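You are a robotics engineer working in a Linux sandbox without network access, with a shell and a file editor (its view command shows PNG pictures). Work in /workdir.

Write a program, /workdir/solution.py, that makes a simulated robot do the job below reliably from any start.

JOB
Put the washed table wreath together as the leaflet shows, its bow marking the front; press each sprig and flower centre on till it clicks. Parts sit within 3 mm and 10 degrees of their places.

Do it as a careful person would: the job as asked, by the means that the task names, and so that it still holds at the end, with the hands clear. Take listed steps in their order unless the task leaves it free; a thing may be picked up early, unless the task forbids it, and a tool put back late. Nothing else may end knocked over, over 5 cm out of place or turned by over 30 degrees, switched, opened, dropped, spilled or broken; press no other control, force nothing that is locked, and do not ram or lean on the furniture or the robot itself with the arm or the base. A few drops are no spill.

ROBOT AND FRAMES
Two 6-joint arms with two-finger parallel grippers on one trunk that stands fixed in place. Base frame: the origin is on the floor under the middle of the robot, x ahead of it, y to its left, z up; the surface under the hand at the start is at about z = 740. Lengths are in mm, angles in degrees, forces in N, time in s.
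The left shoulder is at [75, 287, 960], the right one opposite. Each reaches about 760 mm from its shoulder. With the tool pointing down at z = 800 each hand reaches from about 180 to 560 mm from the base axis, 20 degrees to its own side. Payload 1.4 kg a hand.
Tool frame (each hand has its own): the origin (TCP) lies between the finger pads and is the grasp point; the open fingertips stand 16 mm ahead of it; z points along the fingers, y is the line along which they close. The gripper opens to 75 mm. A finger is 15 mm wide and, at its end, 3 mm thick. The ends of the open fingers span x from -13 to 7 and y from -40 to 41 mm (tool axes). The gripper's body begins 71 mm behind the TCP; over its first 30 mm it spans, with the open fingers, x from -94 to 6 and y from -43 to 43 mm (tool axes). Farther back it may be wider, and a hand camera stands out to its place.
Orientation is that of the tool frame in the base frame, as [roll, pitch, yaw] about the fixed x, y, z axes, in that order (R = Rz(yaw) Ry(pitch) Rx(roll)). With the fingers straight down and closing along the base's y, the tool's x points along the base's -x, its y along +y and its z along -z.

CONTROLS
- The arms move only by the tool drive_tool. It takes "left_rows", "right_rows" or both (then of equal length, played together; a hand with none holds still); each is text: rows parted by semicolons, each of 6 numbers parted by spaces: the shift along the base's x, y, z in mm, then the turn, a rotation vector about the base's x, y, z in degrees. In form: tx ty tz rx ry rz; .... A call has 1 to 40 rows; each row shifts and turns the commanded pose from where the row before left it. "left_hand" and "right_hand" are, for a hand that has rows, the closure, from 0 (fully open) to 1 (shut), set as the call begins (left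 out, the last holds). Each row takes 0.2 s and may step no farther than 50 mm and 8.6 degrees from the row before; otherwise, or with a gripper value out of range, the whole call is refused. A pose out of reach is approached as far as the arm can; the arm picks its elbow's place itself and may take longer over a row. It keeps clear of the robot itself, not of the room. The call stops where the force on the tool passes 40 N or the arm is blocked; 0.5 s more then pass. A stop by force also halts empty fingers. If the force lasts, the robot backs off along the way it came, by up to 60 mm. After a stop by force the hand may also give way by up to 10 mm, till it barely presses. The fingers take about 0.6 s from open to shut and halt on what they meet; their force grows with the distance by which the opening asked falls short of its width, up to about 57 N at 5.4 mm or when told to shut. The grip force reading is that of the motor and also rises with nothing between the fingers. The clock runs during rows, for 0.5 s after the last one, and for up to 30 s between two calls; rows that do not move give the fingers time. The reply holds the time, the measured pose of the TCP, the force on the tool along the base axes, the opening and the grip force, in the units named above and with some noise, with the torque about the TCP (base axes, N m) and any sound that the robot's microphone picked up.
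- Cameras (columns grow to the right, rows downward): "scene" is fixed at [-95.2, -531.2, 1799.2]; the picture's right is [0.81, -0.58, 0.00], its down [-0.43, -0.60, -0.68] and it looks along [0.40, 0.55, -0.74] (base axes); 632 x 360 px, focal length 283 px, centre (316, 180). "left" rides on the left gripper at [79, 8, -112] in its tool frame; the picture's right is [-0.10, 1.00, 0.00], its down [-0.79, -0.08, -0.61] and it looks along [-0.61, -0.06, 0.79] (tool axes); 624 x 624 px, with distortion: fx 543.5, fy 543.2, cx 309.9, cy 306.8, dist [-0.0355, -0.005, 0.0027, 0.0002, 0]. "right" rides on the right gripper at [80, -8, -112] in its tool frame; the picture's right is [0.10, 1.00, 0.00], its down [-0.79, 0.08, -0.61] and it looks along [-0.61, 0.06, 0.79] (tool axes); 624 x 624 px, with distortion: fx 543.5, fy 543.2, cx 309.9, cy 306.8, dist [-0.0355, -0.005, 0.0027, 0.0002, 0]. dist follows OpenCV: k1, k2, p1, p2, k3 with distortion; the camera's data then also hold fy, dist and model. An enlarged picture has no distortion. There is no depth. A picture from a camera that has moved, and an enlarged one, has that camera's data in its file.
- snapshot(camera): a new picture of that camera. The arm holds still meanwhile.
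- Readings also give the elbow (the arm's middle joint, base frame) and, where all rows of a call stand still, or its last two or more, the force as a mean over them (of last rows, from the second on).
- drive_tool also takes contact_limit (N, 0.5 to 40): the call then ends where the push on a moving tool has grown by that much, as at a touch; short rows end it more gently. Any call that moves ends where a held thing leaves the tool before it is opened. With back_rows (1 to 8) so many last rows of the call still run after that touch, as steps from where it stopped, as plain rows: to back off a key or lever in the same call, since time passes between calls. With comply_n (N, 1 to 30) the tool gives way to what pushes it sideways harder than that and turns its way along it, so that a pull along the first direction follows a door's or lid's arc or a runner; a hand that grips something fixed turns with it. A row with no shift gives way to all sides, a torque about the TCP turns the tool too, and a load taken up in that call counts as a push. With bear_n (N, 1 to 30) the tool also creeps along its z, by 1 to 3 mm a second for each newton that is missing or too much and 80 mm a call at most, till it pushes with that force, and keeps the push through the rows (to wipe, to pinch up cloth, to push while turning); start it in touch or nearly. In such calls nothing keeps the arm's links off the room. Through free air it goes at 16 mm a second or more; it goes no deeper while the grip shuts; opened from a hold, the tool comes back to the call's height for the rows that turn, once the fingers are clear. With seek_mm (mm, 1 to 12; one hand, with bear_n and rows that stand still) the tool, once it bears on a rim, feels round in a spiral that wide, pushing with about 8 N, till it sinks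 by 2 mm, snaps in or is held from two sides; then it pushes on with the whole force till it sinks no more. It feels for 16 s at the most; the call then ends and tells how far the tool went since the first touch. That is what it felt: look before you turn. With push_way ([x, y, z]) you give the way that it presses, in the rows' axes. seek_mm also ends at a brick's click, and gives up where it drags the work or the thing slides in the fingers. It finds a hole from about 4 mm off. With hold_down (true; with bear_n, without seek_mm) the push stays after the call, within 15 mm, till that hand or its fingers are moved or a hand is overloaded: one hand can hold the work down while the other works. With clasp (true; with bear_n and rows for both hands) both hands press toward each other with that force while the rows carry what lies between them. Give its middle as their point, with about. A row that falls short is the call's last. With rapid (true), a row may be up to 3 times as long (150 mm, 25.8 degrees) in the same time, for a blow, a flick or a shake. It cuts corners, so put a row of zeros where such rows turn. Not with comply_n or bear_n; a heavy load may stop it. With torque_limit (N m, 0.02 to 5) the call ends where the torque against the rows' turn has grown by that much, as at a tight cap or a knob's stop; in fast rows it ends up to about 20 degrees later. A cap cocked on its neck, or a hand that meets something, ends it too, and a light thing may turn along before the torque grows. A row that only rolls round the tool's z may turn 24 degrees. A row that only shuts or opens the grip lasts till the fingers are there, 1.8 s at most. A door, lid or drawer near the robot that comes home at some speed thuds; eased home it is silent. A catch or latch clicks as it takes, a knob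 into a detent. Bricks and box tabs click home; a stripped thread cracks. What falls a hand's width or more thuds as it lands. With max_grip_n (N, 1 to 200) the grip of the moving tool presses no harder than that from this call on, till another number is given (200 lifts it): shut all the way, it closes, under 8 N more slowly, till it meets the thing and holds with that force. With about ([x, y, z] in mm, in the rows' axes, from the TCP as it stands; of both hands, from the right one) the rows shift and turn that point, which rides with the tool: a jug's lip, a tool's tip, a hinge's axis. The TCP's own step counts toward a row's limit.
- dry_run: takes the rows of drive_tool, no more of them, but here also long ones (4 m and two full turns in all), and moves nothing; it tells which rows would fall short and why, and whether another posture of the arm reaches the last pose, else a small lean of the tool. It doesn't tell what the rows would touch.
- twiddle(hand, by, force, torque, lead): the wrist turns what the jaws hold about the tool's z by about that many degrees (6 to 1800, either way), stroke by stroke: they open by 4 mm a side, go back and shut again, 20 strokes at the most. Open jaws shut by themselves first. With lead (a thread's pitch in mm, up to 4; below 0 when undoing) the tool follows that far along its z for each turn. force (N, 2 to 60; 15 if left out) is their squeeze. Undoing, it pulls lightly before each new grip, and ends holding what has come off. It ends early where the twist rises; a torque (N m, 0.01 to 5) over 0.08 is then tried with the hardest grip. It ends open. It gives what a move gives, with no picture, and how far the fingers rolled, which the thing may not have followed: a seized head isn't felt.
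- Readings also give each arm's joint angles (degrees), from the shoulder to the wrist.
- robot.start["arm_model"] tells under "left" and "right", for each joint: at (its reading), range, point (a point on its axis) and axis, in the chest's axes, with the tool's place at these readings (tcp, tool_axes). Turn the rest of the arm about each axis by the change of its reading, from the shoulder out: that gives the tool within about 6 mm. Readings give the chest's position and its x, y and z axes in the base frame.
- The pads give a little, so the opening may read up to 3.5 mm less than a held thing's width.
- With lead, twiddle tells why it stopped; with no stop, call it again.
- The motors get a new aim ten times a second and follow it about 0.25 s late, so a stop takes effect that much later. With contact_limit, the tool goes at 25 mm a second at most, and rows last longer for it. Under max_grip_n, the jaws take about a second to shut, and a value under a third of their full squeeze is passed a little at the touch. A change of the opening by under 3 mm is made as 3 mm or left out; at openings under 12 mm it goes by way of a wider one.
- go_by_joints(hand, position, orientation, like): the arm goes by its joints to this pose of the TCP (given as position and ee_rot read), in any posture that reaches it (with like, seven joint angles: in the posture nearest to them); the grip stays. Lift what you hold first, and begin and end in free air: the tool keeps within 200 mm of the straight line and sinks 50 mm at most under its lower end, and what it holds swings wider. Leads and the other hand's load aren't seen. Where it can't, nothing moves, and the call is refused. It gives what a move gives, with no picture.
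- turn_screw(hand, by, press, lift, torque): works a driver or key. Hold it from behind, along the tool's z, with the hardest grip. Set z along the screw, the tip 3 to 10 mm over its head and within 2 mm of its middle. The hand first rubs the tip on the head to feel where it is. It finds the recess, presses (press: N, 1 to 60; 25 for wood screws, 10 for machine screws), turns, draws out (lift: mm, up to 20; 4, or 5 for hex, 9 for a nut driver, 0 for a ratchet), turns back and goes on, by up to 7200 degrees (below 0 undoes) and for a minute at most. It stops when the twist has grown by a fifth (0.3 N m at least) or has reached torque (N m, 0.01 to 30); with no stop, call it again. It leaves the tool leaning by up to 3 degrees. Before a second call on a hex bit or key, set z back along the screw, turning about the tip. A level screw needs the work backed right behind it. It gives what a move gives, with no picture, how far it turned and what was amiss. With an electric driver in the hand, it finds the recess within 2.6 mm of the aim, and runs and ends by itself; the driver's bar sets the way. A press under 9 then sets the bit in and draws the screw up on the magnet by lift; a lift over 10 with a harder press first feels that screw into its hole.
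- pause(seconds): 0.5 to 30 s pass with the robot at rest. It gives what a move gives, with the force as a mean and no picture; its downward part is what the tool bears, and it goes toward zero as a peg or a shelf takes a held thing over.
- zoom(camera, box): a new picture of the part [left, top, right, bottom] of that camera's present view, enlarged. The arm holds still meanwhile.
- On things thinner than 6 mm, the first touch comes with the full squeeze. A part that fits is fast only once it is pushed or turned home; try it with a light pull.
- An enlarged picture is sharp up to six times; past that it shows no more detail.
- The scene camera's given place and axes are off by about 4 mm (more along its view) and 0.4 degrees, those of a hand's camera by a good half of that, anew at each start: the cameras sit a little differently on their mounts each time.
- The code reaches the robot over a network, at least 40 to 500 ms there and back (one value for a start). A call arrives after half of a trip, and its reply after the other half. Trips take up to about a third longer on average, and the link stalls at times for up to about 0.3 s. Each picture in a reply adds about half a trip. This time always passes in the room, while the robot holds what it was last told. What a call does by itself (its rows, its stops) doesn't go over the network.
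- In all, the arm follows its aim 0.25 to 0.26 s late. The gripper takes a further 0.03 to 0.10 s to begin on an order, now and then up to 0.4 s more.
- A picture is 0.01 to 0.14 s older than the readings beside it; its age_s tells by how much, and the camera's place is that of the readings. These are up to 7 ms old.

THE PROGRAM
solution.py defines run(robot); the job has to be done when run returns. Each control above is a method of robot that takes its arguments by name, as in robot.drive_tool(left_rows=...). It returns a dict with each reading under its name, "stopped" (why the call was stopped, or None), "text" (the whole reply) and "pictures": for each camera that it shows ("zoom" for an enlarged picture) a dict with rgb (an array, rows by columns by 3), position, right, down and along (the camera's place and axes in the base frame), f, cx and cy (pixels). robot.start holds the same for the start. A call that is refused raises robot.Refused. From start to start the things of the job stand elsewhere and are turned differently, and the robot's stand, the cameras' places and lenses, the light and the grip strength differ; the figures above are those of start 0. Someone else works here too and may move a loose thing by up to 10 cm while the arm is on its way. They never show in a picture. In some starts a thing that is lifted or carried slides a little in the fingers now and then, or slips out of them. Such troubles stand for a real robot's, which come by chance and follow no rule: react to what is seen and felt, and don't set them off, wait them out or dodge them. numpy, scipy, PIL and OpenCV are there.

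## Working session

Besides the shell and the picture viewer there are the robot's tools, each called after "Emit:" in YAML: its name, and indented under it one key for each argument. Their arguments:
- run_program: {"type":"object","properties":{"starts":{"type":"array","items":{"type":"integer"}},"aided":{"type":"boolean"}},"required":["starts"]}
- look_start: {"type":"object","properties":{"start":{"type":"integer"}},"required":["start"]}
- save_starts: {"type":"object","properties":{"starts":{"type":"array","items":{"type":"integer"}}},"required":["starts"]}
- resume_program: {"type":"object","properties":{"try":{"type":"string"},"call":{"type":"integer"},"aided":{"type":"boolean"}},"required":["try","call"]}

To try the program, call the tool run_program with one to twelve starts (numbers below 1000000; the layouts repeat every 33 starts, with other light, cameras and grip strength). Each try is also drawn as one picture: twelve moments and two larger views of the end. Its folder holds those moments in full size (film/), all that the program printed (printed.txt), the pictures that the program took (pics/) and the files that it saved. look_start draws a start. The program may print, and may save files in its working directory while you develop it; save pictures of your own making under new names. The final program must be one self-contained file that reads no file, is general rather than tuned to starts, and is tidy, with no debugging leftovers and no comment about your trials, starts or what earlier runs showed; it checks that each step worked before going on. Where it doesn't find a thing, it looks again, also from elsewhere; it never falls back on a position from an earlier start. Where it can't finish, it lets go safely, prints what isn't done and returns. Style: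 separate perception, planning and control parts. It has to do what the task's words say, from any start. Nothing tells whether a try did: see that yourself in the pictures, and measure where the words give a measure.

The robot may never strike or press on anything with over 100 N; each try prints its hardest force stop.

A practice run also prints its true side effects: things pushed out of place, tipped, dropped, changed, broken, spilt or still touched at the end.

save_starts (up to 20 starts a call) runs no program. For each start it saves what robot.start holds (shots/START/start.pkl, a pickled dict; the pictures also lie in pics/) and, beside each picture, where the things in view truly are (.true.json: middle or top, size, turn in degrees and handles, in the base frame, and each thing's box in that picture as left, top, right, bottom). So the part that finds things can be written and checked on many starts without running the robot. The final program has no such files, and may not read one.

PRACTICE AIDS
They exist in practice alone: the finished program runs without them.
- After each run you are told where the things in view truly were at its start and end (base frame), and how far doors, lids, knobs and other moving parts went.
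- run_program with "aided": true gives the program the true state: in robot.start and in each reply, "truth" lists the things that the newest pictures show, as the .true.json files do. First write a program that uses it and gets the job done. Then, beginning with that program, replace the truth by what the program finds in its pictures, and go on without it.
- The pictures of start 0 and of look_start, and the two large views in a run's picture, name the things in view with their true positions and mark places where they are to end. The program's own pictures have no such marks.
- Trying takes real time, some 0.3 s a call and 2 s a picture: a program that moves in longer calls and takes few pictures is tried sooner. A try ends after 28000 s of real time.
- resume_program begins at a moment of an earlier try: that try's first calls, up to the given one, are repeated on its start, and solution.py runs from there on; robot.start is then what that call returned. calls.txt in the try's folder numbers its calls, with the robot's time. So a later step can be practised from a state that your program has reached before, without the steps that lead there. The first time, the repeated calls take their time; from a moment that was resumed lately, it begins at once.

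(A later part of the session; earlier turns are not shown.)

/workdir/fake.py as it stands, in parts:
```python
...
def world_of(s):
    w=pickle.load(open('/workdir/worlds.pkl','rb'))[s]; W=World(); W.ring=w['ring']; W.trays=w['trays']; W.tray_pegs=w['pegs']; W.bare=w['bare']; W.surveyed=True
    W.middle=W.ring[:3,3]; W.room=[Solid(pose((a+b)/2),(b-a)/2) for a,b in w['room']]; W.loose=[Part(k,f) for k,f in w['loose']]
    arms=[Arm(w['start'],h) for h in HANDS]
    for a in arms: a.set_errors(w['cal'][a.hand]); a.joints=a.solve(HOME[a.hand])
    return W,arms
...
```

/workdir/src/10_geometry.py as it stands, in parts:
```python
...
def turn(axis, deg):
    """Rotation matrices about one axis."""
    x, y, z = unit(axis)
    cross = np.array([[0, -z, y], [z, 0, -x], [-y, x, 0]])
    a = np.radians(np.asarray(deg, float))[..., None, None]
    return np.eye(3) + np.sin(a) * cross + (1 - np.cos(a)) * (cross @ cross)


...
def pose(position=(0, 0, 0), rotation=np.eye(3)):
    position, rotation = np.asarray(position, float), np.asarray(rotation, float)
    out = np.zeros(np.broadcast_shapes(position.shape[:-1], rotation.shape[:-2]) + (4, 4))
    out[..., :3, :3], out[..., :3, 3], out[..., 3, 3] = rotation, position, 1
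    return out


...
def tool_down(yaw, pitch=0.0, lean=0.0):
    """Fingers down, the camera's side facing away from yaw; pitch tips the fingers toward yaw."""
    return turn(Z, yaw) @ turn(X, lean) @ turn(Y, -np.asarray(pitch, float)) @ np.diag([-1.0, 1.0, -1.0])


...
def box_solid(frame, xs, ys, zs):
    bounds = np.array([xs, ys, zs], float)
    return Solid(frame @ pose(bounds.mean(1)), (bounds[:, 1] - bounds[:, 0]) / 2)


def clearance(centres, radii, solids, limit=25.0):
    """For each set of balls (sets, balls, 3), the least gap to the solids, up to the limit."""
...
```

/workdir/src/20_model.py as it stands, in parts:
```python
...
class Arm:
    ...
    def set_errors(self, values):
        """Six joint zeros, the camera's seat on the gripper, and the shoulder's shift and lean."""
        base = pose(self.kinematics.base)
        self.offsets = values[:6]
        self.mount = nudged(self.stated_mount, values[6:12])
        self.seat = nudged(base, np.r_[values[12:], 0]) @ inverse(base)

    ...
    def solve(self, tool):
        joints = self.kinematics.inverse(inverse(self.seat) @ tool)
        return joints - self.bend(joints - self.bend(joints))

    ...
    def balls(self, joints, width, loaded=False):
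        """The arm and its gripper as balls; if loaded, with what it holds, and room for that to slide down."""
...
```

Emit:
run_program:
  starts: [23,24,25,26,27,28,29,30,31,32]
  aided: false

```text
start 23: the program ran to its end; ended at 1578 s after 743 calls; force stops 0; side effects: none; picture: runs/025_start23/film.png
truly, at the start (base frame, mm): wreath ring middle [402.0, 67.0, 779.0], turned 30.0 degrees; plastic flower middle [539.0, -216.0, 758.0], turned -87.0 degrees; plastic flower middle [543.0, -305.0, 758.0], turned -87.0 degrees; plastic flower middle [465.0, -309.0, 758.0], turned -87.0 degrees; plastic flower middle [461.0, -219.0, 758.0], turned -87.0 degrees; battery candle middle [355.0, -196.0, 797.0], turned -114.0 degrees; berry sprig middle [550.0, 404.0, 759.0], turned -123.0 degrees; flower centre middle [431.0, -384.0, 748.0], turned -58.0 degrees; berry sprig middle [450.0, 364.0, 759.0], turned 146.0 degrees; flower centre middle [336.0, -408.0, 748.0], turned 118.0 degrees; leaf sprig middle [495.0, 411.0, 759.0], turned -48.0 degrees; berry sprig middle [409.0, 343.0, 774.0], turned 132.0 degrees; flower centre middle [384.0, -350.0, 752.0], turned 81.0 degrees; leaf sprig middle [352.0, 369.0, 759.0], turned 10.0 degrees; berry sprig middle [337.0, 427.0, 774.0], turned -117.0 degrees; flower centre middle [493.0, -356.0, 752.0], turned -114.0 degrees
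truly, at the end (base frame, mm): wreath ring middle [402.0, 66.0, 779.0], turned 30.0 degrees; plastic flower middle [487.0, 44.0, 806.0], turned -43.0 degrees; plastic flower middle [424.0, 152.0, 806.0], turned -72.0 degrees; plastic flower middle [317.0, 89.0, 806.0], turned -28.0 degrees; plastic flower middle [379.0, -19.0, 806.0], turned -113.0 degrees; battery candle middle [402.0, 65.0, 803.0], turned -83.0 degrees; berry sprig middle [464.0, 129.0, 797.0], turned -180.0 degrees; flower centre middle [317.0, 89.0, 816.0], turned 89.0 degrees; leaf sprig middle [317.0, 43.0, 797.0], turned 149.0 degrees; berry sprig middle [465.0, 4.0, 797.0], turned 105.0 degrees; flower centre middle [380.0, -19.0, 816.0], turned 178.0 degrees; leaf sprig middle [487.0, 90.0, 797.0], turned -62.0 degrees; berry sprig middle [340.0, 4.0, 797.0], turned 87.0 degrees; flower centre middle [424.0, 152.0, 816.0], turned -148.0 degrees; leaf sprig middle [425.0, -18.0, 797.0], turned 108.0 degrees; berry sprig middle [340.0, 128.0, 797.0], turned 168.0 degrees

start 24: the program ran to its end; ended at 1701 s after 767 calls; force stops 0; side effects: none; picture: runs/025_start24/film.png
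truly, at the start (base frame, mm): wreath ring middle [482.0, -35.0, 779.0], turned 116.0 degrees; plastic flower middle [616.0, -311.0, 758.0], turned -92.0 degrees; plastic flower middle [613.0, -401.0, 758.0], turned -92.0 degrees; plastic flower middle [535.0, -399.0, 758.0], turned -92.0 degrees; plastic flower middle [538.0, -309.0, 758.0], turned -92.0 degrees; battery candle middle [423.0, -294.0, 797.0], turned -92.0 degrees; berry sprig middle [732.0, 228.0, 756.0], turned 51.0 degrees; flower centre middle [609.0, -503.0, 748.0], turned 21.0 degrees; leaf sprig middle [598.0, 368.0, 759.0], turned -93.0 degrees; berry sprig middle [535.0, 215.0, 760.0], turned 154.0 degrees; flower centre middle [493.0, -445.0, 752.0], turned -77.0 degrees; leaf sprig middle [555.0, 321.0, 759.0], turned 135.0 degrees; berry sprig middle [469.0, 270.0, 759.0], turned 92.0 degrees; flower centre middle [456.0, -495.0, 748.0], turned -58.0 degrees; leaf sprig middle [418.0, 251.0, 759.0], turned -9.0 degrees; berry sprig middle [387.0, 327.0, 774.0], turned -117.0 degrees
truly, at the end (base frame, mm): wreath ring middle [482.0, -35.0, 779.0], turned 117.0 degrees; plastic flower middle [510.0, 48.0, 806.0], turned -96.0 degrees; plastic flower middle [565.0, -62.0, 806.0], turned -19.0 degrees; plastic flower middle [454.0, -118.0, 806.0], turned -62.0 degrees; plastic flower middle [399.0, -7.0, 806.0], turned -37.0 degrees; battery candle middle [482.0, -35.0, 803.0], turned -50.0 degrees; berry sprig middle [541.0, -100.0, 797.0], turned 145.0 degrees; flower centre middle [566.0, -62.0, 816.0], turned 60.0 degrees; leaf sprig middle [569.0, -17.0, 797.0], turned 55.0 degrees; berry sprig middle [416.0, -93.0, 797.0], turned 115.0 degrees; flower centre middle [510.0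, 49.0, 816.0], turned 54.0 degrees; leaf sprig middle [500.0, -121.0, 797.0], turned 42.0 degrees; berry sprig middle [548.0, 24.0, 797.0], turned -49.0 degrees; flower centre middle [454.0, -118.0, 816.0], turned -16.0 degrees; leaf sprig middle [465.0, 52.0, 797.0], turned -75.0 degrees; berry sprig middle [424.0, 31.0, 797.0], turned -150.0 degrees

start 25: the program ran to its end; ended at 1506 s after 739 calls; force stops 0; side effects: none; picture: runs/025_start25/film.png
truly, at the start (base frame, mm): wreath ring middle [480.0, 29.0, 779.0], turned -160.0 degrees; plastic flower middle [601.0, -271.0, 758.0], turned -89.0 degrees; plastic flower middle [602.0, -361.0, 758.0], turned -89.0 degrees; plastic flower middle [524.0, -362.0, 758.0], turned -89.0 degrees; plastic flower middle [523.0, -272.0, 758.0], turned -89.0 degrees; battery candle middle [383.0, -252.0, 797.0], turned 136.0 degrees; berry sprig middle [605.0, 401.0, 759.0], turned 10.0 degrees; flower centre middle [445.0, -404.0, 752.0], turned 83.0 degrees; leaf sprig middle [701.0, 291.0, 756.0], turned 11.0 degrees; berry sprig middle [533.0, 253.0, 759.0], turned 32.0 degrees; flower centre middle [665.0, -396.0, 748.0], turned 143.0 degrees; leaf sprig middle [531.0, 377.0, 774.0], turned 95.0 degrees; berry sprig middle [456.0, 272.0, 759.0], turned 53.0 degrees; flower centre middle [386.0, -395.0, 752.0], turned 102.0 degrees; leaf sprig middle [370.0, 302.0, 759.0], turned -10.0 degrees; berry sprig middle [363.0, 422.0, 760.0], turned -89.0 degrees
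truly, at the end (base frame, mm): wreath ring middle [480.0, 29.0, 779.0], turned -160.0 degrees; plastic flower middle [560.0, -8.0, 806.0], turned -39.0 degrees; plastic flower middle [517.0, 109.0, 806.0], turned -85.0 degrees; plastic flower middle [400.0, 65.0, 806.0], turned -22.0 degrees; plastic flower middle [443.0, -51.0, 806.0], turned -86.0 degrees; battery candle middle [481.0, 28.0, 803.0], turned 170.0 degrees; berry sprig middle [429.0, 101.0, 797.0], turned -156.0 degrees; flower centre middle [517.0, 109.0, 816.0], turned -153.0 degrees; leaf sprig middle [488.0, -59.0, 797.0], turned 116.0 degrees; berry sprig middle [552.0, 79.0, 797.0], turned -144.0 degrees; flower centre middle [560.0, -8.0, 816.0], turned 180.0 degrees; leaf sprig middle [472.0, 116.0, 797.0], turned 55.0 degrees; berry sprig middle [408.0, -22.0, 797.0], turned 49.0 degrees; flower centre middle [443.0, -51.0, 816.0], turned -148.0 degrees; leaf sprig middle [392.0, 21.0, 797.0], turned 138.0 degrees; berry sprig middle [531.0, -43.0, 797.0], turned 121.0 degrees

start 26: the program ran to its end; ended at 1821 s after 795 calls; force stops 0; side effects: none; picture: runs/025_start26/film.png
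truly, at the start (base frame, mm): wreath ring middle [488.0, 41.0, 779.0], turned -92.0 degrees; plastic flower middle [603.0, -260.0, 758.0], turned -90.0 degrees; battery candle middle [410.0, -159.0, 797.0], turned -90.0 degrees; berry sprig middle [585.0, 439.0, 759.0], turned -135.0 degrees; flower centre middle [643.0, -360.0, 748.0], turned 41.0 degrees; leaf sprig middle [657.0, 387.0, 757.0], turned -81.0 degrees; berry sprig middle [452.0, 359.0, 759.0], turned -14.0 degrees; flower centre middle [400.0, -407.0, 748.0], turned 129.0 degrees; leaf sprig middle [502.0, 392.0, 759.0], turned -115.0 degrees; berry sprig middle [578.0, 368.0, 759.0], turned 64.0 degrees; flower centre middle [554.0, -374.0, 748.0], turned 12.0 degrees; leaf sprig middle [429.0, 429.0, 759.0], turned -101.0 degrees; berry sprig middle [370.0, 487.0, 760.0], turned -29.0 degrees; flower centre middle [491.0, -344.0, 748.0], turned 89.0 degrees; leaf sprig middle [479.0, 484.0, 759.0], turned 78.0 degrees; tea towel middle [100.0, -525.0, 999.0], its own corners [[315.0, -519.0, 847.0], [-103.0, -513.0, 833.0], [-112.0, -532.0, 852.0], [295.0, -541.0, 835.0]], 6% lying open
truly, at the end (base frame, mm): wreath ring middle [488.0, 41.0, 779.0], turned -92.0 degrees; plastic flower middle [552.0, 101.0, 806.0], turned -60.0 degrees; plastic flower middle [547.0, -24.0, 806.0], turned -63.0 degrees; plastic flower middle [424.0, -19.0, 806.0], turned -122.0 degrees; plastic flower middle [428.0, 105.0, 806.0], turned -63.0 degrees; battery candle middle [487.0, 41.0, 803.0], turned -62.0 degrees; berry sprig middle [402.0, 21.0, 797.0], turned -14.0 degrees; flower centre middle [548.0, -24.0, 816.0], turned 84.0 degrees; leaf sprig middle [513.0, 125.0, 797.0], turned 136.0 degrees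; berry sprig middle [508.0, -45.0, 797.0], turned 135.0 degrees; leaf sprig middle [403.0, 66.0, 797.0], turned 134.0 degrees; berry sprig middle [468.0, 126.0, 797.0], turned 58.0 degrees; flower centre middle [423.0, -19.0, 816.0], turned 70.0 degrees; leaf sprig middle [462.0, -44.0, 797.0], turned 114.0 degrees; berry sprig middle [573.0, 61.0, 797.0], turned -30.0 degrees; flower centre middle [428.0, 105.0, 816.0], turned 131.0 degrees
Stopped: no way found to bring a flower centre to its place.
Not done: 1 x flower centre not fitted.

start 27: the program ran to its end; ended at 1749 s after 796 calls; force stops 0; side effects: none; picture: runs/025_start27/film.png
truly, at the start (base frame, mm): wreath ring middle [401.0, 131.0, 779.0], turned 31.0 degrees; plastic flower middle [553.0, -170.0, 758.0], turned -90.0 degrees; plastic flower middle [553.0, -260.0, 758.0], turned -90.0 degrees; plastic flower middle [475.0, -260.0, 758.0], turned -90.0 degrees; plastic flower middle [475.0, -170.0, 758.0], turned -90.0 degrees; battery candle middle [345.0, -138.0, 797.0], turned 104.0 degrees; berry sprig middle [553.0, 477.0, 774.0], turned -90.0 degrees; flower centre middle [385.0, -346.0, 748.0], turned -20.0 degrees; leaf sprig middle [687.0, 404.0, 756.0], turned -131.0 degrees; berry sprig middle [484.0, 376.0, 760.0], turned 99.0 degrees; flower centre middle [426.0, -289.0, 752.0], turned 146.0 degrees; leaf sprig middle [486.0, 451.0, 760.0], turned 117.0 degrees; berry sprig middle [409.0, 393.0, 774.0], turned 132.0 degrees; flower centre middle [518.0, -344.0, 748.0], turned 29.0 degrees; leaf sprig middle [337.0, 393.0, 774.0], turned -154.0 degrees; berry sprig middle [316.0, 457.0, 760.0], turned 172.0 degrees
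truly, at the end (base frame, mm): wreath ring middle [401.0, 131.0, 779.0], turned 31.0 degrees; plastic flower middle [316.0, 152.0, 806.0], turned -46.0 degrees; plastic flower middle [422.0, 217.0, 806.0], turned -4.0 degrees; plastic flower middle [486.0, 110.0, 806.0], turned -28.0 degrees; plastic flower middle [380.0, 45.0, 806.0], turned -106.0 degrees; battery candle middle [400.0, 130.0, 803.0], turned 122.0 degrees; berry sprig middle [462.0, 194.0, 797.0], turned -117.0 degrees; flower centre middle [486.0, 110.0, 816.0], turned 27.0 degrees; leaf sprig middle [425.0, 46.0, 797.0], turned 31.0 degrees; berry sprig middle [464.0, 70.0, 797.0], turned -148.0 degrees; leaf sprig middle [317.0, 106.0, 797.0], turned 108.0 degrees; berry sprig middle [340.0, 67.0, 797.0], turned 73.0 degrees; flower centre middle [422.0, 216.0, 816.0], turned 75.0 degrees; leaf sprig middle [377.0, 215.0, 797.0], turned 178.0 degrees; berry sprig middle [338.0, 192.0, 797.0], turned -58.0 degrees; leaf sprig middle [486.0, 155.0, 797.0], turned -89.0 degrees

start 28: the program ran to its end; ended at 1651 s after 759 calls; force stops 0; side effects: none; picture: runs/025_start28/film.png
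truly, at the start (base frame, mm): wreath ring middle [398.0, 38.0, 779.0], turned 26.0 degrees; plastic flower middle [492.0, -203.0, 758.0], turned -90.0 degrees; plastic flower middle [492.0, -293.0, 758.0], turned -90.0 degrees; plastic flower middle [414.0, -294.0, 758.0], turned -90.0 degrees; plastic flower middle [414.0, -204.0, 758.0], turned -90.0 degrees; battery candle middle [283.0, -412.0, 793.0], turned -8.0 degrees; berry sprig middle [504.0, 402.0, 774.0], turned -95.0 degrees; flower centre middle [289.0, -269.0, 752.0], turned -169.0 degrees; leaf sprig middle [513.0, 340.0, 760.0], turned -178.0 degrees; berry sprig middle [406.0, 292.0, 759.0], turned 141.0 degrees; leaf sprig middle [456.0, 402.0, 759.0], turned 6.0 degrees; berry sprig middle [360.0, 349.0, 759.0], turned -88.0 degrees; leaf sprig middle [302.0, 402.0, 759.0], turned -125.0 degrees; berry sprig middle [261.0, 503.0, 757.0], turned 152.0 degrees; leaf sprig middle [366.0, 389.0, 759.0], turned -81.0 degrees; white drying tray middle [384.0, -249.0, 750.0], turned -90.0 degrees
truly, at the end (base frame, mm): wreath ring middle [398.0, 38.0, 779.0], turned 26.0 degrees; plastic flower middle [481.0, 10.0, 806.0], turned -39.0 degrees; plastic flower middle [370.0, -46.0, 806.0], turned -93.0 degrees; plastic flower middle [314.0, 66.0, 806.0], turned -33.0 degrees; plastic flower middle [426.0, 122.0, 806.0], turned -63.0 degrees; battery candle middle [398.0, 37.0, 803.0], turned 94.0 degrees; berry sprig middle [340.0, 104.0, 797.0], turned -144.0 degrees; flower centre middle [426.0, 121.0, 816.0], turned -68.0 degrees; berry sprig middle [332.0, -20.0, 797.0], turned 118.0 degrees; flower centre middle [481.0, 10.0, 816.0], turned -31.0 degrees; leaf sprig middle [484.0, 55.0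, 797.0], turned 38.0 degrees; berry sprig middle [456.0, -28.0, 797.0], turned -31.0 degrees; flower centre middle [370.0, -45.0, 816.0], turned 175.0 degrees; leaf sprig middle [381.0, 124.0, 797.0], turned 9.0 degrees; berry sprig middle [464.0, 96.0, 797.0], turned 87.0 degrees; flower centre middle [315.0, 66.0, 816.0], turned 106.0 degrees

start 29: the program ran to its end; ended at 1521 s after 746 calls; force stops 0; side effects: none; picture: runs/025_start29/film.png
truly, at the start (base frame, mm): wreath ring middle [373.0, -88.0, 779.0], turned 10.0 degrees; plastic flower middle [503.0, -320.0, 758.0], turned -90.0 degrees; plastic flower middle [503.0, -410.0, 758.0], turned -90.0 degrees; plastic flower middle [425.0, -410.0, 758.0], turned -90.0 degrees; plastic flower middle [425.0, -320.0, 758.0], turned -90.0 degrees; battery candle middle [298.0, -321.0, 797.0], turned -129.0 degrees; berry sprig middle [501.0, 352.0, 759.0], turned -130.0 degrees; leaf sprig middle [503.0, 243.0, 774.0], turned -16.0 degrees; berry sprig middle [445.0, 255.0, 759.0], turned -129.0 degrees; leaf sprig middle [379.0, 210.0, 759.0], turned -43.0 degrees; berry sprig middle [425.0, 215.0, 759.0], turned 36.0 degrees; leaf sprig middle [288.0, 345.0, 760.0], turned -109.0 degrees; berry sprig middle [274.0, 410.0, 757.0], turned 78.0 degrees; flower centre middle [539.0, -493.0, 748.0], turned -116.0 degrees; leaf sprig middle [359.0, 327.0, 774.0], turned -43.0 degrees; white drying tray middle [395.0, -365.0, 750.0], turned -90.0 degrees
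truly, at the end (base frame, mm): wreath ring middle [373.0, -88.0, 779.0], turned 10.0 degrees; plastic flower middle [444.0, -139.0, 806.0], turned -21.0 degrees; plastic flower middle [423.0, -16.0, 806.0], turned -102.0 degrees; plastic flower middle [300.0, -38.0, 806.0], turned -20.0 degrees; plastic flower middle [322.0, -160.0, 806.0], turned -110.0 degrees; battery candle middle [373.0, -88.0, 803.0], turned -90.0 degrees; berry sprig middle [410.0, -168.0, 797.0], turned 128.0 degrees; leaf sprig middle [380.0, -1.0, 797.0], turned -36.0 degrees; berry sprig middle [335.0, -9.0, 797.0], turned -144.0 degrees; flower centre middle [301.0, -38.0, 816.0], turned 62.0 degrees; leaf sprig middle [365.0, -176.0, 797.0], turned 129.0 degrees; berry sprig middle [452.0, -51.0, 797.0], turned -81.0 degrees; flower centre middle [322.0, -160.0, 816.0], turned -51.0 degrees; leaf sprig middle [460.0, -96.0, 797.0], turned -42.0 degrees; berry sprig middle [293.0, -126.0, 797.0], turned 45.0 degrees; flower centre middle [445.0, -139.0, 816.0], turned -35.0 degrees

start 30: the program ran to its end; ended at 1781 s after 830 calls; force stops 0; side effects: none; picture: runs/025_start30/film.png
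truly, at the start (base frame, mm): wreath ring middle [458.0, 64.0, 779.0], turned 163.0 degrees; plastic flower middle [553.0, -220.0, 758.0], turned -90.0 degrees; plastic flower middle [553.0, -310.0, 758.0], turned -90.0 degrees; plastic flower middle [475.0, -310.0, 758.0], turned -90.0 degrees; plastic flower middle [475.0, -220.0, 758.0], turned -90.0 degrees; battery candle middle [377.0, -203.0, 797.0], turned -56.0 degrees; berry sprig middle [553.0, 399.0, 759.0], turned -13.0 degrees; leaf sprig middle [612.0, 371.0, 757.0], turned 45.0 degrees; berry sprig middle [501.0, 298.0, 760.0], turned -97.0 degrees; flower centre middle [583.0, -395.0, 748.0], turned 90.0 degrees; leaf sprig middle [497.0, 390.0, 759.0], turned -15.0 degrees; berry sprig middle [423.0, 322.0, 759.0], turned 61.0 degrees; flower centre middle [471.0, -396.0, 748.0], turned 10.0 degrees; leaf sprig middle [322.0, 409.0, 759.0], turned 29.0 degrees; berry sprig middle [299.0, 516.0, 756.0], turned 141.0 degrees; flower centre middle [605.0, -313.0, 748.0], turned 101.0 degrees
truly, at the end (base frame, mm): wreath ring middle [458.0, 64.0, 779.0], turned 163.0 degrees; plastic flower middle [417.0, 142.0, 806.0], turned -63.0 degrees; plastic flower middle [380.0, 23.0, 806.0], turned -3.0 degrees; plastic flower middle [500.0, -13.0, 806.0], turned -62.0 degrees; plastic flower middle [536.0, 106.0, 806.0], turned -47.0 degrees; battery candle middle [458.0, 64.0, 803.0], turned -27.0 degrees; berry sprig middle [455.0, -24.0, 797.0], turned 13.0 degrees; leaf sprig middle [533.0, 18.0, 797.0], turned 134.0 degrees; berry sprig middle [546.0, 61.0, 797.0], turned -61.0 degrees; flower centre middle [417.0, 142.0, 816.0], turned 133.0 degrees; leaf sprig middle [384.0, 111.0, 797.0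], turned -173.0 degrees; berry sprig middle [370.0, 67.0, 797.0], turned 119.0 degrees; flower centre middle [381.0, 23.0, 816.0], turned 54.0 degrees; leaf sprig middle [505.0, 139.0, 797.0], turned 149.0 degrees; berry sprig middle [461.0, 152.0, 797.0], turned 148.0 degrees; flower centre middle [536.0, 106.0, 816.0], turned 145.0 degrees

start 31: the program ran to its end; ended at 1626 s after 737 calls; force stops 0; side effects: none; picture: runs/025_start31/film.png
truly, at the start (base frame, mm): wreath ring middle [531.0, 88.0, 779.0], turned -22.0 degrees; plastic flower middle [643.0, -189.0, 758.0], turned -92.0 degrees; plastic flower middle [639.0, -279.0, 758.0], turned -92.0 degrees; plastic flower middle [561.0, -276.0, 758.0], turned -92.0 degrees; plastic flower middle [565.0, -186.0, 758.0], turned -92.0 degrees; battery candle middle [412.0, -221.0, 797.0], turned -152.0 degrees; berry sprig middle [651.0, 524.0, 755.0], turned 89.0 degrees; flower centre middle [441.0, -458.0, 748.0], turned 118.0 degrees; leaf sprig middle [649.0, 347.0, 774.0], turned -17.0 degrees; berry sprig middle [577.0, 348.0, 774.0], turned 20.0 degrees; flower centre middle [678.0, -395.0, 748.0], turned -134.0 degrees; leaf sprig middle [578.0, 432.0, 774.0], turned 94.0 degrees; berry sprig middle [522.0, 355.0, 760.0], turned 95.0 degrees; flower centre middle [561.0, -425.0, 748.0], turned -23.0 degrees; leaf sprig middle [433.0, 351.0, 774.0], turned -155.0 degrees; berry sprig middle [416.0, 466.0, 760.0], turned 0.0 degrees
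truly, at the end (base frame, mm): wreath ring middle [531.0, 88.0, 779.0], turned -22.0 degrees; plastic flower middle [496.0, 169.0, 806.0], turned -60.0 degrees; plastic flower middle [611.0, 122.0, 806.0], turned -60.0 degrees; plastic flower middle [565.0, 7.0, 806.0], turned -55.0 degrees; plastic flower middle [449.0, 53.0, 806.0], turned -25.0 degrees; battery candle middle [530.0, 87.0, 803.0], turned -129.0 degrees; berry sprig middle [618.0, 77.0, 797.0], turned 146.0 degrees; flower centre middle [441.0, -458.0, 748.0], turned 118.0 degrees; leaf sprig middle [584.0, 158.0, 797.0], turned -22.0 degrees; berry sprig middle [443.0, 99.0, 797.0], turned -4.0 degrees; flower centre middle [496.0, 169.0, 816.0], turned -66.0 degrees; leaf sprig middle [477.0, 18.0, 797.0], turned 42.0 degrees; berry sprig middle [542.0, 175.0, 797.0], turned -36.0 degrees; leaf sprig middle [460.0, 141.0, 797.0], turned -147.0 degrees; berry sprig middle [520.0, 0.0, 797.0], turned -23.0 degrees; flower centre middle [565.0, 7.0, 816.0], turned 35.0 degrees
Stopped: no way found to bring a flower centre to its place.
Not done: 1 x flower centre not fitted.

start 32: the program ran to its end; ended at 588 s after 260 calls; force stops 0; side effects: none; picture: runs/025_start32/film.png
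truly, at the start (base frame, mm): wreath ring middle [484.0, 75.0, 779.0], turned -84.0 degrees; plastic flower middle [627.0, -167.0, 758.0], turned -91.0 degrees; plastic flower middle [625.0, -257.0, 758.0], turned -91.0 degrees; plastic flower middle [547.0, -256.0, 758.0], turned -91.0 degrees; plastic flower middle [549.0, -166.0, 758.0], turned -91.0 degrees; battery candle middle [434.0, -154.0, 797.0], turned -91.0 degrees; berry sprig middle [782.0, 408.0, 756.0], turned 36.0 degrees; flower centre middle [424.0, -368.0, 748.0], turned 110.0 degrees; berry sprig middle [540.0, 357.0, 759.0], turned 57.0 degrees; flower centre middle [592.0, -360.0, 748.0], turned 49.0 degrees; berry sprig middle [459.0, 393.0, 774.0], turned 132.0 degrees; flower centre middle [543.0, -341.0, 748.0], turned 171.0 degrees; leaf sprig middle [397.0, 435.0, 759.0], turned 5.0 degrees; berry sprig middle [405.0, 495.0, 759.0], turned 27.0 degrees; flower centre middle [499.0, -349.0, 748.0], turned 87.0 degrees; tea towel middle [100.0, -525.0, 999.0], its own corners [[315.0, -519.0, 847.0], [-103.0, -513.0, 833.0], [-112.0, -532.0, 852.0], [295.0, -541.0, 835.0]], 6% lying open
truly, at the end (base frame, mm): wreath ring middle [484.0, 75.0, 779.0], turned -84.0 degrees; plastic flower middle [627.0, -167.0, 758.0], turned -91.0 degrees; plastic flower middle [625.0, -257.0, 758.0], turned -91.0 degrees; plastic flower middle [547.0, -256.0, 758.0], turned -91.0 degrees; plastic flower middle [549.0, -166.0, 758.0], turned -91.0 degrees; battery candle middle [483.0, 76.0, 803.0], turned -68.0 degrees; berry sprig middle [782.0, 408.0, 756.0], turned 36.0 degrees; flower centre middle [424.0, -368.0, 748.0], turned 110.0 degrees; leaf sprig middle [364.0, -38.0, 755.0], turned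 180.0 degrees; berry sprig middle [515.0, -7.0, 797.0], turned -44.0 degrees; leaf sprig middle [549.0, 457.0, 759.0], turned -49.0 degrees; berry sprig middle [401.0, 44.0, 797.0], turned 79.0 degrees; berry sprig middle [453.0, 158.0, 797.0], turned -56.0 degrees; tea towel middle [100.0, -525.0, 999.0], its own corners [[315.0, -519.0, 847.0], [-103.0, -513.0, 833.0], [-112.0, -532.0, 852.0], [295.0, -541.0, 835.0]], 6% lying open; white drying tray middle [518.0, -211.0, 750.0], turned -91.0 degrees; white drying tray middle [495.0, 435.0, 748.0], turned -90.0 degrees
Stopped: no way found to bring a berry sprig to its place.
Not done: 1 x berry sprig not fitted.
Not done: 4 x leaf sprig not fitted.
Not done: 2 x purple flower not fitted.
Not done: 2 x pink flower not fitted.
Not done: 4 x flower centre not fitted.
```

View /workdir/runs/025_start32/film.png

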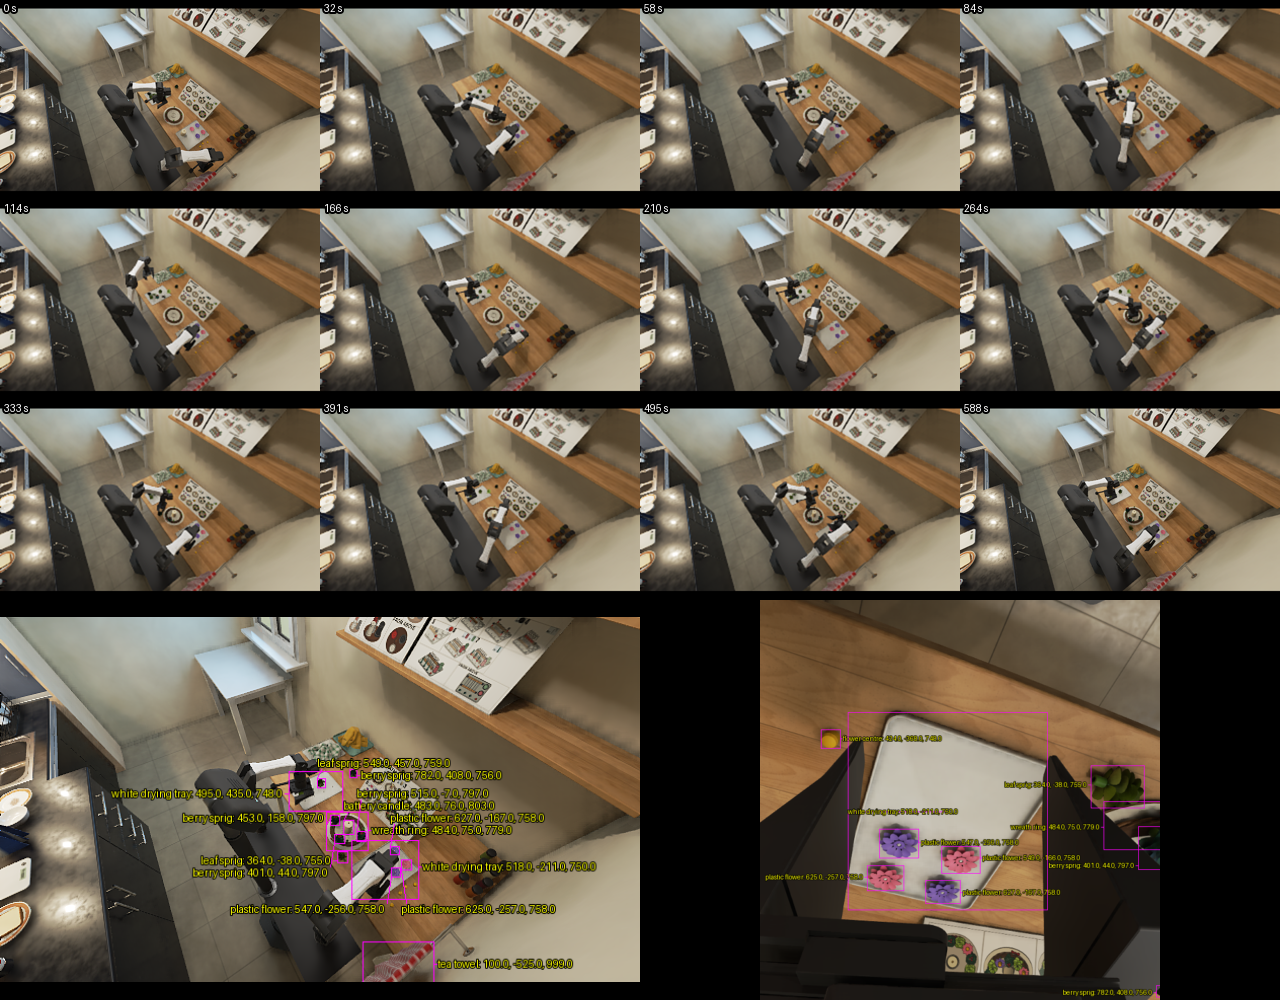

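```bash
cd /workdir; ls runs/025_start26 runs/025_start26/film; ls runs/025_start26/pics | wc -l; tail -n 3 runs/025_start26/calls.txt | cut -c1-200; sed -n 40,80p fake.py
```

```text
runs/025_start26:
calls.txt
film
film.png
pics
printed.txt
solution.py

runs/025_start26/film:
00_0s.png
01_49s.png
02_112s.png
03_192s.png
04_277s.png
05_435s.png
06_604s.png
07_922s.png
08_1082s.png
09_1265s.png
10_1571s.png
11_1821s.png
364
793 1807.6 s drive_tool
794 1808.9 s drive_tool
795 1820.9 s drive_tool
        r=e['arms'][h]; a.joints,a.width,a.held=r['joints'],r['width'],None
        if r['held']: a.held=Part(r['held'],None); a.hold=Hold(*r['hold']); a.place_in_hand(r['in_hand']); holder=a
    return W,holder
def groups(D,who):
    out=[]; last=None
    for e in D['views']:
        if e['who']==who:
            if last is None or last['who']!=who or e['n']-last['n']>4 or (who=='take_aim' and e['arms'][e['hand']]['held']): out.append([])
            out[-1].append(e)
        last=e
    return out
def true_of(D,es,p):
    T=[t for e in es for t in (e['truth'] or []) if 'size' in t]
    return min(T,key=lambda t:norm(t['centre']-p)) if T else None
def crop(v,c,mm,size=400):
    """crop round a point; gives the image and a projector"""
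    h=mm*v.scale(c)/2; m=v.project(c); k=size/(2*h)
    im=cv2.warpAffine(v.rgb,np.array([[k,0,-k*(m[0]-h)],[0,k,-k*(m[1]-h)]]),(size,size),flags=cv2.INTER_CUBIC)
    return np.clip(255*(im/255.)**0.7,0,255).astype(np.uint8),lambda p:(v.project(p)-m+h)*k
def dots(im,px,col,r=1):
    for p in px: cv2.circle(im,tuple(np.round(p*8).astype(int).tolist()),r*8,col,-1,cv2.LINE_AA,3)
def world_at(D,n):
    """World (with trays and clutter of the last survey) and arms after call n."""
    e=[e for e in D['views'] if e['n']<=n][-1]; W,_=state_of(D,e)
    sv=[]
    for x in D['views']:
        if x['n']<=n and x['who']=='survey': sv=(sv if sv and x['n']-sv[-1]['n']<6 else [])+[x]
    first=[x for x in D['views'] if x['who']=='survey'][0]; W.middle=first['ring'][:3,3]; x,y,_=W.middle
    S,_=state_of(D,[q for q in D['views'] if q['n']>sv[-1]['n']][0] if D['views'][-1]['n']>sv[-1]['n'] else sv[-1]); S.ring=sv[-1]['ring']
    views=[[view_of(D,q) for q in sv if q['hand']==h] for h in HANDS]; sides=((y+130,y+580),(y-580,y-130))
    trays={h:find_tray(Evidence(o),((x-200,x+400),s)) for h,o,s in zip(HANDS,views,sides)}
    W.trays=S.trays=[t for t in trays.values() if t is not None]; W.tray_pegs=S.tray_pegs=[p for h,t in trays.items() if t is not None for p in apply(t,TRAY_PEGS[h])]
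    W.bare,W.clutter=find_clutter(Evidence(views[0]+views[1]),((x-200,x+400),(y-580,y+580)),S); W.room=room_solids(W.middle,True)
    state_of(D,e)
    r=[c for c in D['calls'] if c[0]<=n and 'left_position' in c[2]][-1][2]
    for a in D['arms'].values(): a.take_in(r)
    return W
```

```bash
cd /workdir && cat > /tmp/r1.py <<'EOF'
exec(open('/workdir/fake.py').read())
W,arms=world_of(36); a=arms[0]; K=a.kinematics
print(K.base,K.shoulder,K.upper,K.fore,K.wrist,K.tool_offset,K.limits.tolist())
print('straight elbow', 90-np.degrees(np.arctan2(K.fore[0],K.fore[2])), -np.degrees(np.arctan2(K.fore[0],K.fore[2])))
a.set_errors(np.zeros(17))
floor=[box_solid(pose(),(0,2000),(-2000,2000),(0,740))]
for low in (31,22,16):
  for roll in (0,30,45,60,75,90,120,180):
    best=None
    for pitch in np.arange(30,90,2.5):
        R=tool_down(0,pitch)@turn(Z,roll)
        for ztip in (748,):
            r=np.arange(600,800,2.); tip=np.c_[K.base[0]+r,K.base[1]+0*r,ztip+0*r]
            T=pose(tip-16*R[:,2],R); J=a.solve(T)
            ok=np.nan_to_num(J[:,2],nan=0)>low
            ok&=((J>K.limits[:,0]+2)&(J<K.limits[:,1]-2)).all(1)
            if not ok.any(): continue
            i=np.flatnonzero(ok)[-1]
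            g=clearance(*a.balls(J[i:i+1],0),floor)[0]
            if g>2 and (best is None or r[i]>best[0]): best=(r[i],pitch,round(g,1),J[i])
    print(low,roll,best)
EOF
python3 /tmp/r1.py; ls runs/025_start32/pics | grep png | tr '\n' ' '
```

```text
[ 60.  299.8 960. ] [20.  0.  0.] [  0.   0. 264.] [245.  -0.  60.] [74.  0.  0.] [166.3   0.  -44. ] [[-148.0, 173.0], [-88.0, 118.0], [2.0, 175.0], [-88.0, 88.0], [2.0, 178.0], [-118.0, 118.0]]
straight elbow 13.760347287143958 -76.23965271285604
31 0 (np.float64(706.0), np.float64(52.5), np.float64(2.7), array([ 0. , 83.3, 31.5, 11.6, 90. ,  0. ]))
31 30 (np.float64(722.0), np.float64(57.5), np.float64(2.3), array([  2.1,  84.8,  33.5,   3.2,  91.8, -28.8]))
31 45 (np.float64(738.0), np.float64(62.5), np.float64(2.5), array([  3. ,  88.6,  31.2,  -3.3,  92.7, -43.6]))
31 60 (np.float64(748.0), np.float64(67.5), np.float64(3.1), array([  3.7,  91.3,  32. , -11.9,  93.4, -58.6]))
31 75 (np.float64(750.0), np.float64(67.5), np.float64(4.3), array([  4.2,  92.5,  31.8, -12.9,  93.9, -73.4]))
31 90 (np.float64(750.0), np.float64(65.0), np.float64(2.5), array([  4.3,  92.8,  31.3, -10.2,  93.9, -88.2]))
31 120 None
31 180 None
22 0 (np.float64(710.0), np.float64(52.5), np.float64(2.7), array([ 0. , 86.8, 24.3, 15.3, 90. ,  0. ]))
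22 30 (np.float64(728.0), np.float64(57.5), np.float64(2.3), array([  2.1,  89.9,  22.9,   8.7,  91.8, -28.9]))
22 45 (np.float64(742.0), np.float64(62.5), np.float64(2.5), array([  3. ,  92.1,  23.8,   0.5,  92.7, -43.6]))
22 60 (np.float64(752.0), np.float64(67.5), np.float64(3.1), array([  3.7,  94.5,  25.3,  -8.4,  93.4, -58.6]))
22 75 (np.float64(754.0), np.float64(67.5), np.float64(4.3), array([  4.1,  95.8,  25. ,  -9.3,  93.8, -73.4]))
22 90 (np.float64(754.0), np.float64(65.0), np.float64(2.5), array([  4.3,  96.2,  24.2,  -6.5,  93.9, -88.2]))
22 120 None
22 180 None
16 0 (np.float64(712.0), np.float64(52.5), np.float64(2.7), array([ 0. , 90.4, 17. , 19.1, 90. ,  0. ]))
16 30 (np.float64(728.0), np.float64(57.5), np.float64(2.3), array([  2.1,  89.9,  22.9,   8.7,  91.8, -28.9]))
16 45 (np.float64(742.0), np.float64(62.5), np.float64(2.5), array([  3. ,  92.1,  23.8,   0.5,  92.7, -43.6]))
16 60 (np.float64(754.0), np.float64(67.5), np.float64(3.1), array([  3.7,  97.3,  19.5,  -5.4,  93.4, -58.6]))
16 75 (np.float64(756.0), np.float64(67.5), np.float64(4.3), array([  4.1,  98.7,  18.8,  -6.2,  93.8, -73.4]))
16 90 (np.float64(756.0), np.float64(65.0), np.float64(2.5), array([  4.3,  99.7,  16.9,  -2.7,  93.9, -88.2]))
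16 120 None
16 180 None
000_left.png 000_right.png 000_scene.png 005_left.png 009_left.png 012_left.png 014_left.png 017_left.png 020_left.png 023_left.png 025_left.png 030_right.png 032_right.png 035_right.png 037_right.png 040_right.png 043_right.png 045_right.png 049_left.png 052_left.png 054_left.png 057_left.png 060_left.png 062_left.png 064_left.png 067_left.png 071_right.png 073_right.png 075_right.png 078_right.png 080_right.png 082_right.png 085_right.png 087_right.png 096_right.png 098_zoom.png 100_zoom.png 113_right.png 116_left.png 118_left.png 121_left.png 130_left.png 132_zoom.png 135_zoom.png 147_left.png 150_left.png 161_left.png 164_left.png 166_left.png 176_left.png 177_right.png 186_right.png 188_zoom.png 190_zoom.png 205_right.png 208_right.png 220_left.png 222_left.png 224_left.png 233_left.png 234_right.png 245_left.png 246_right.png 255_left.png 257_zoom.png 259_zoom.png 270_left.png 273_left.png 283_left.png 285_left.png 288_left.png 
```

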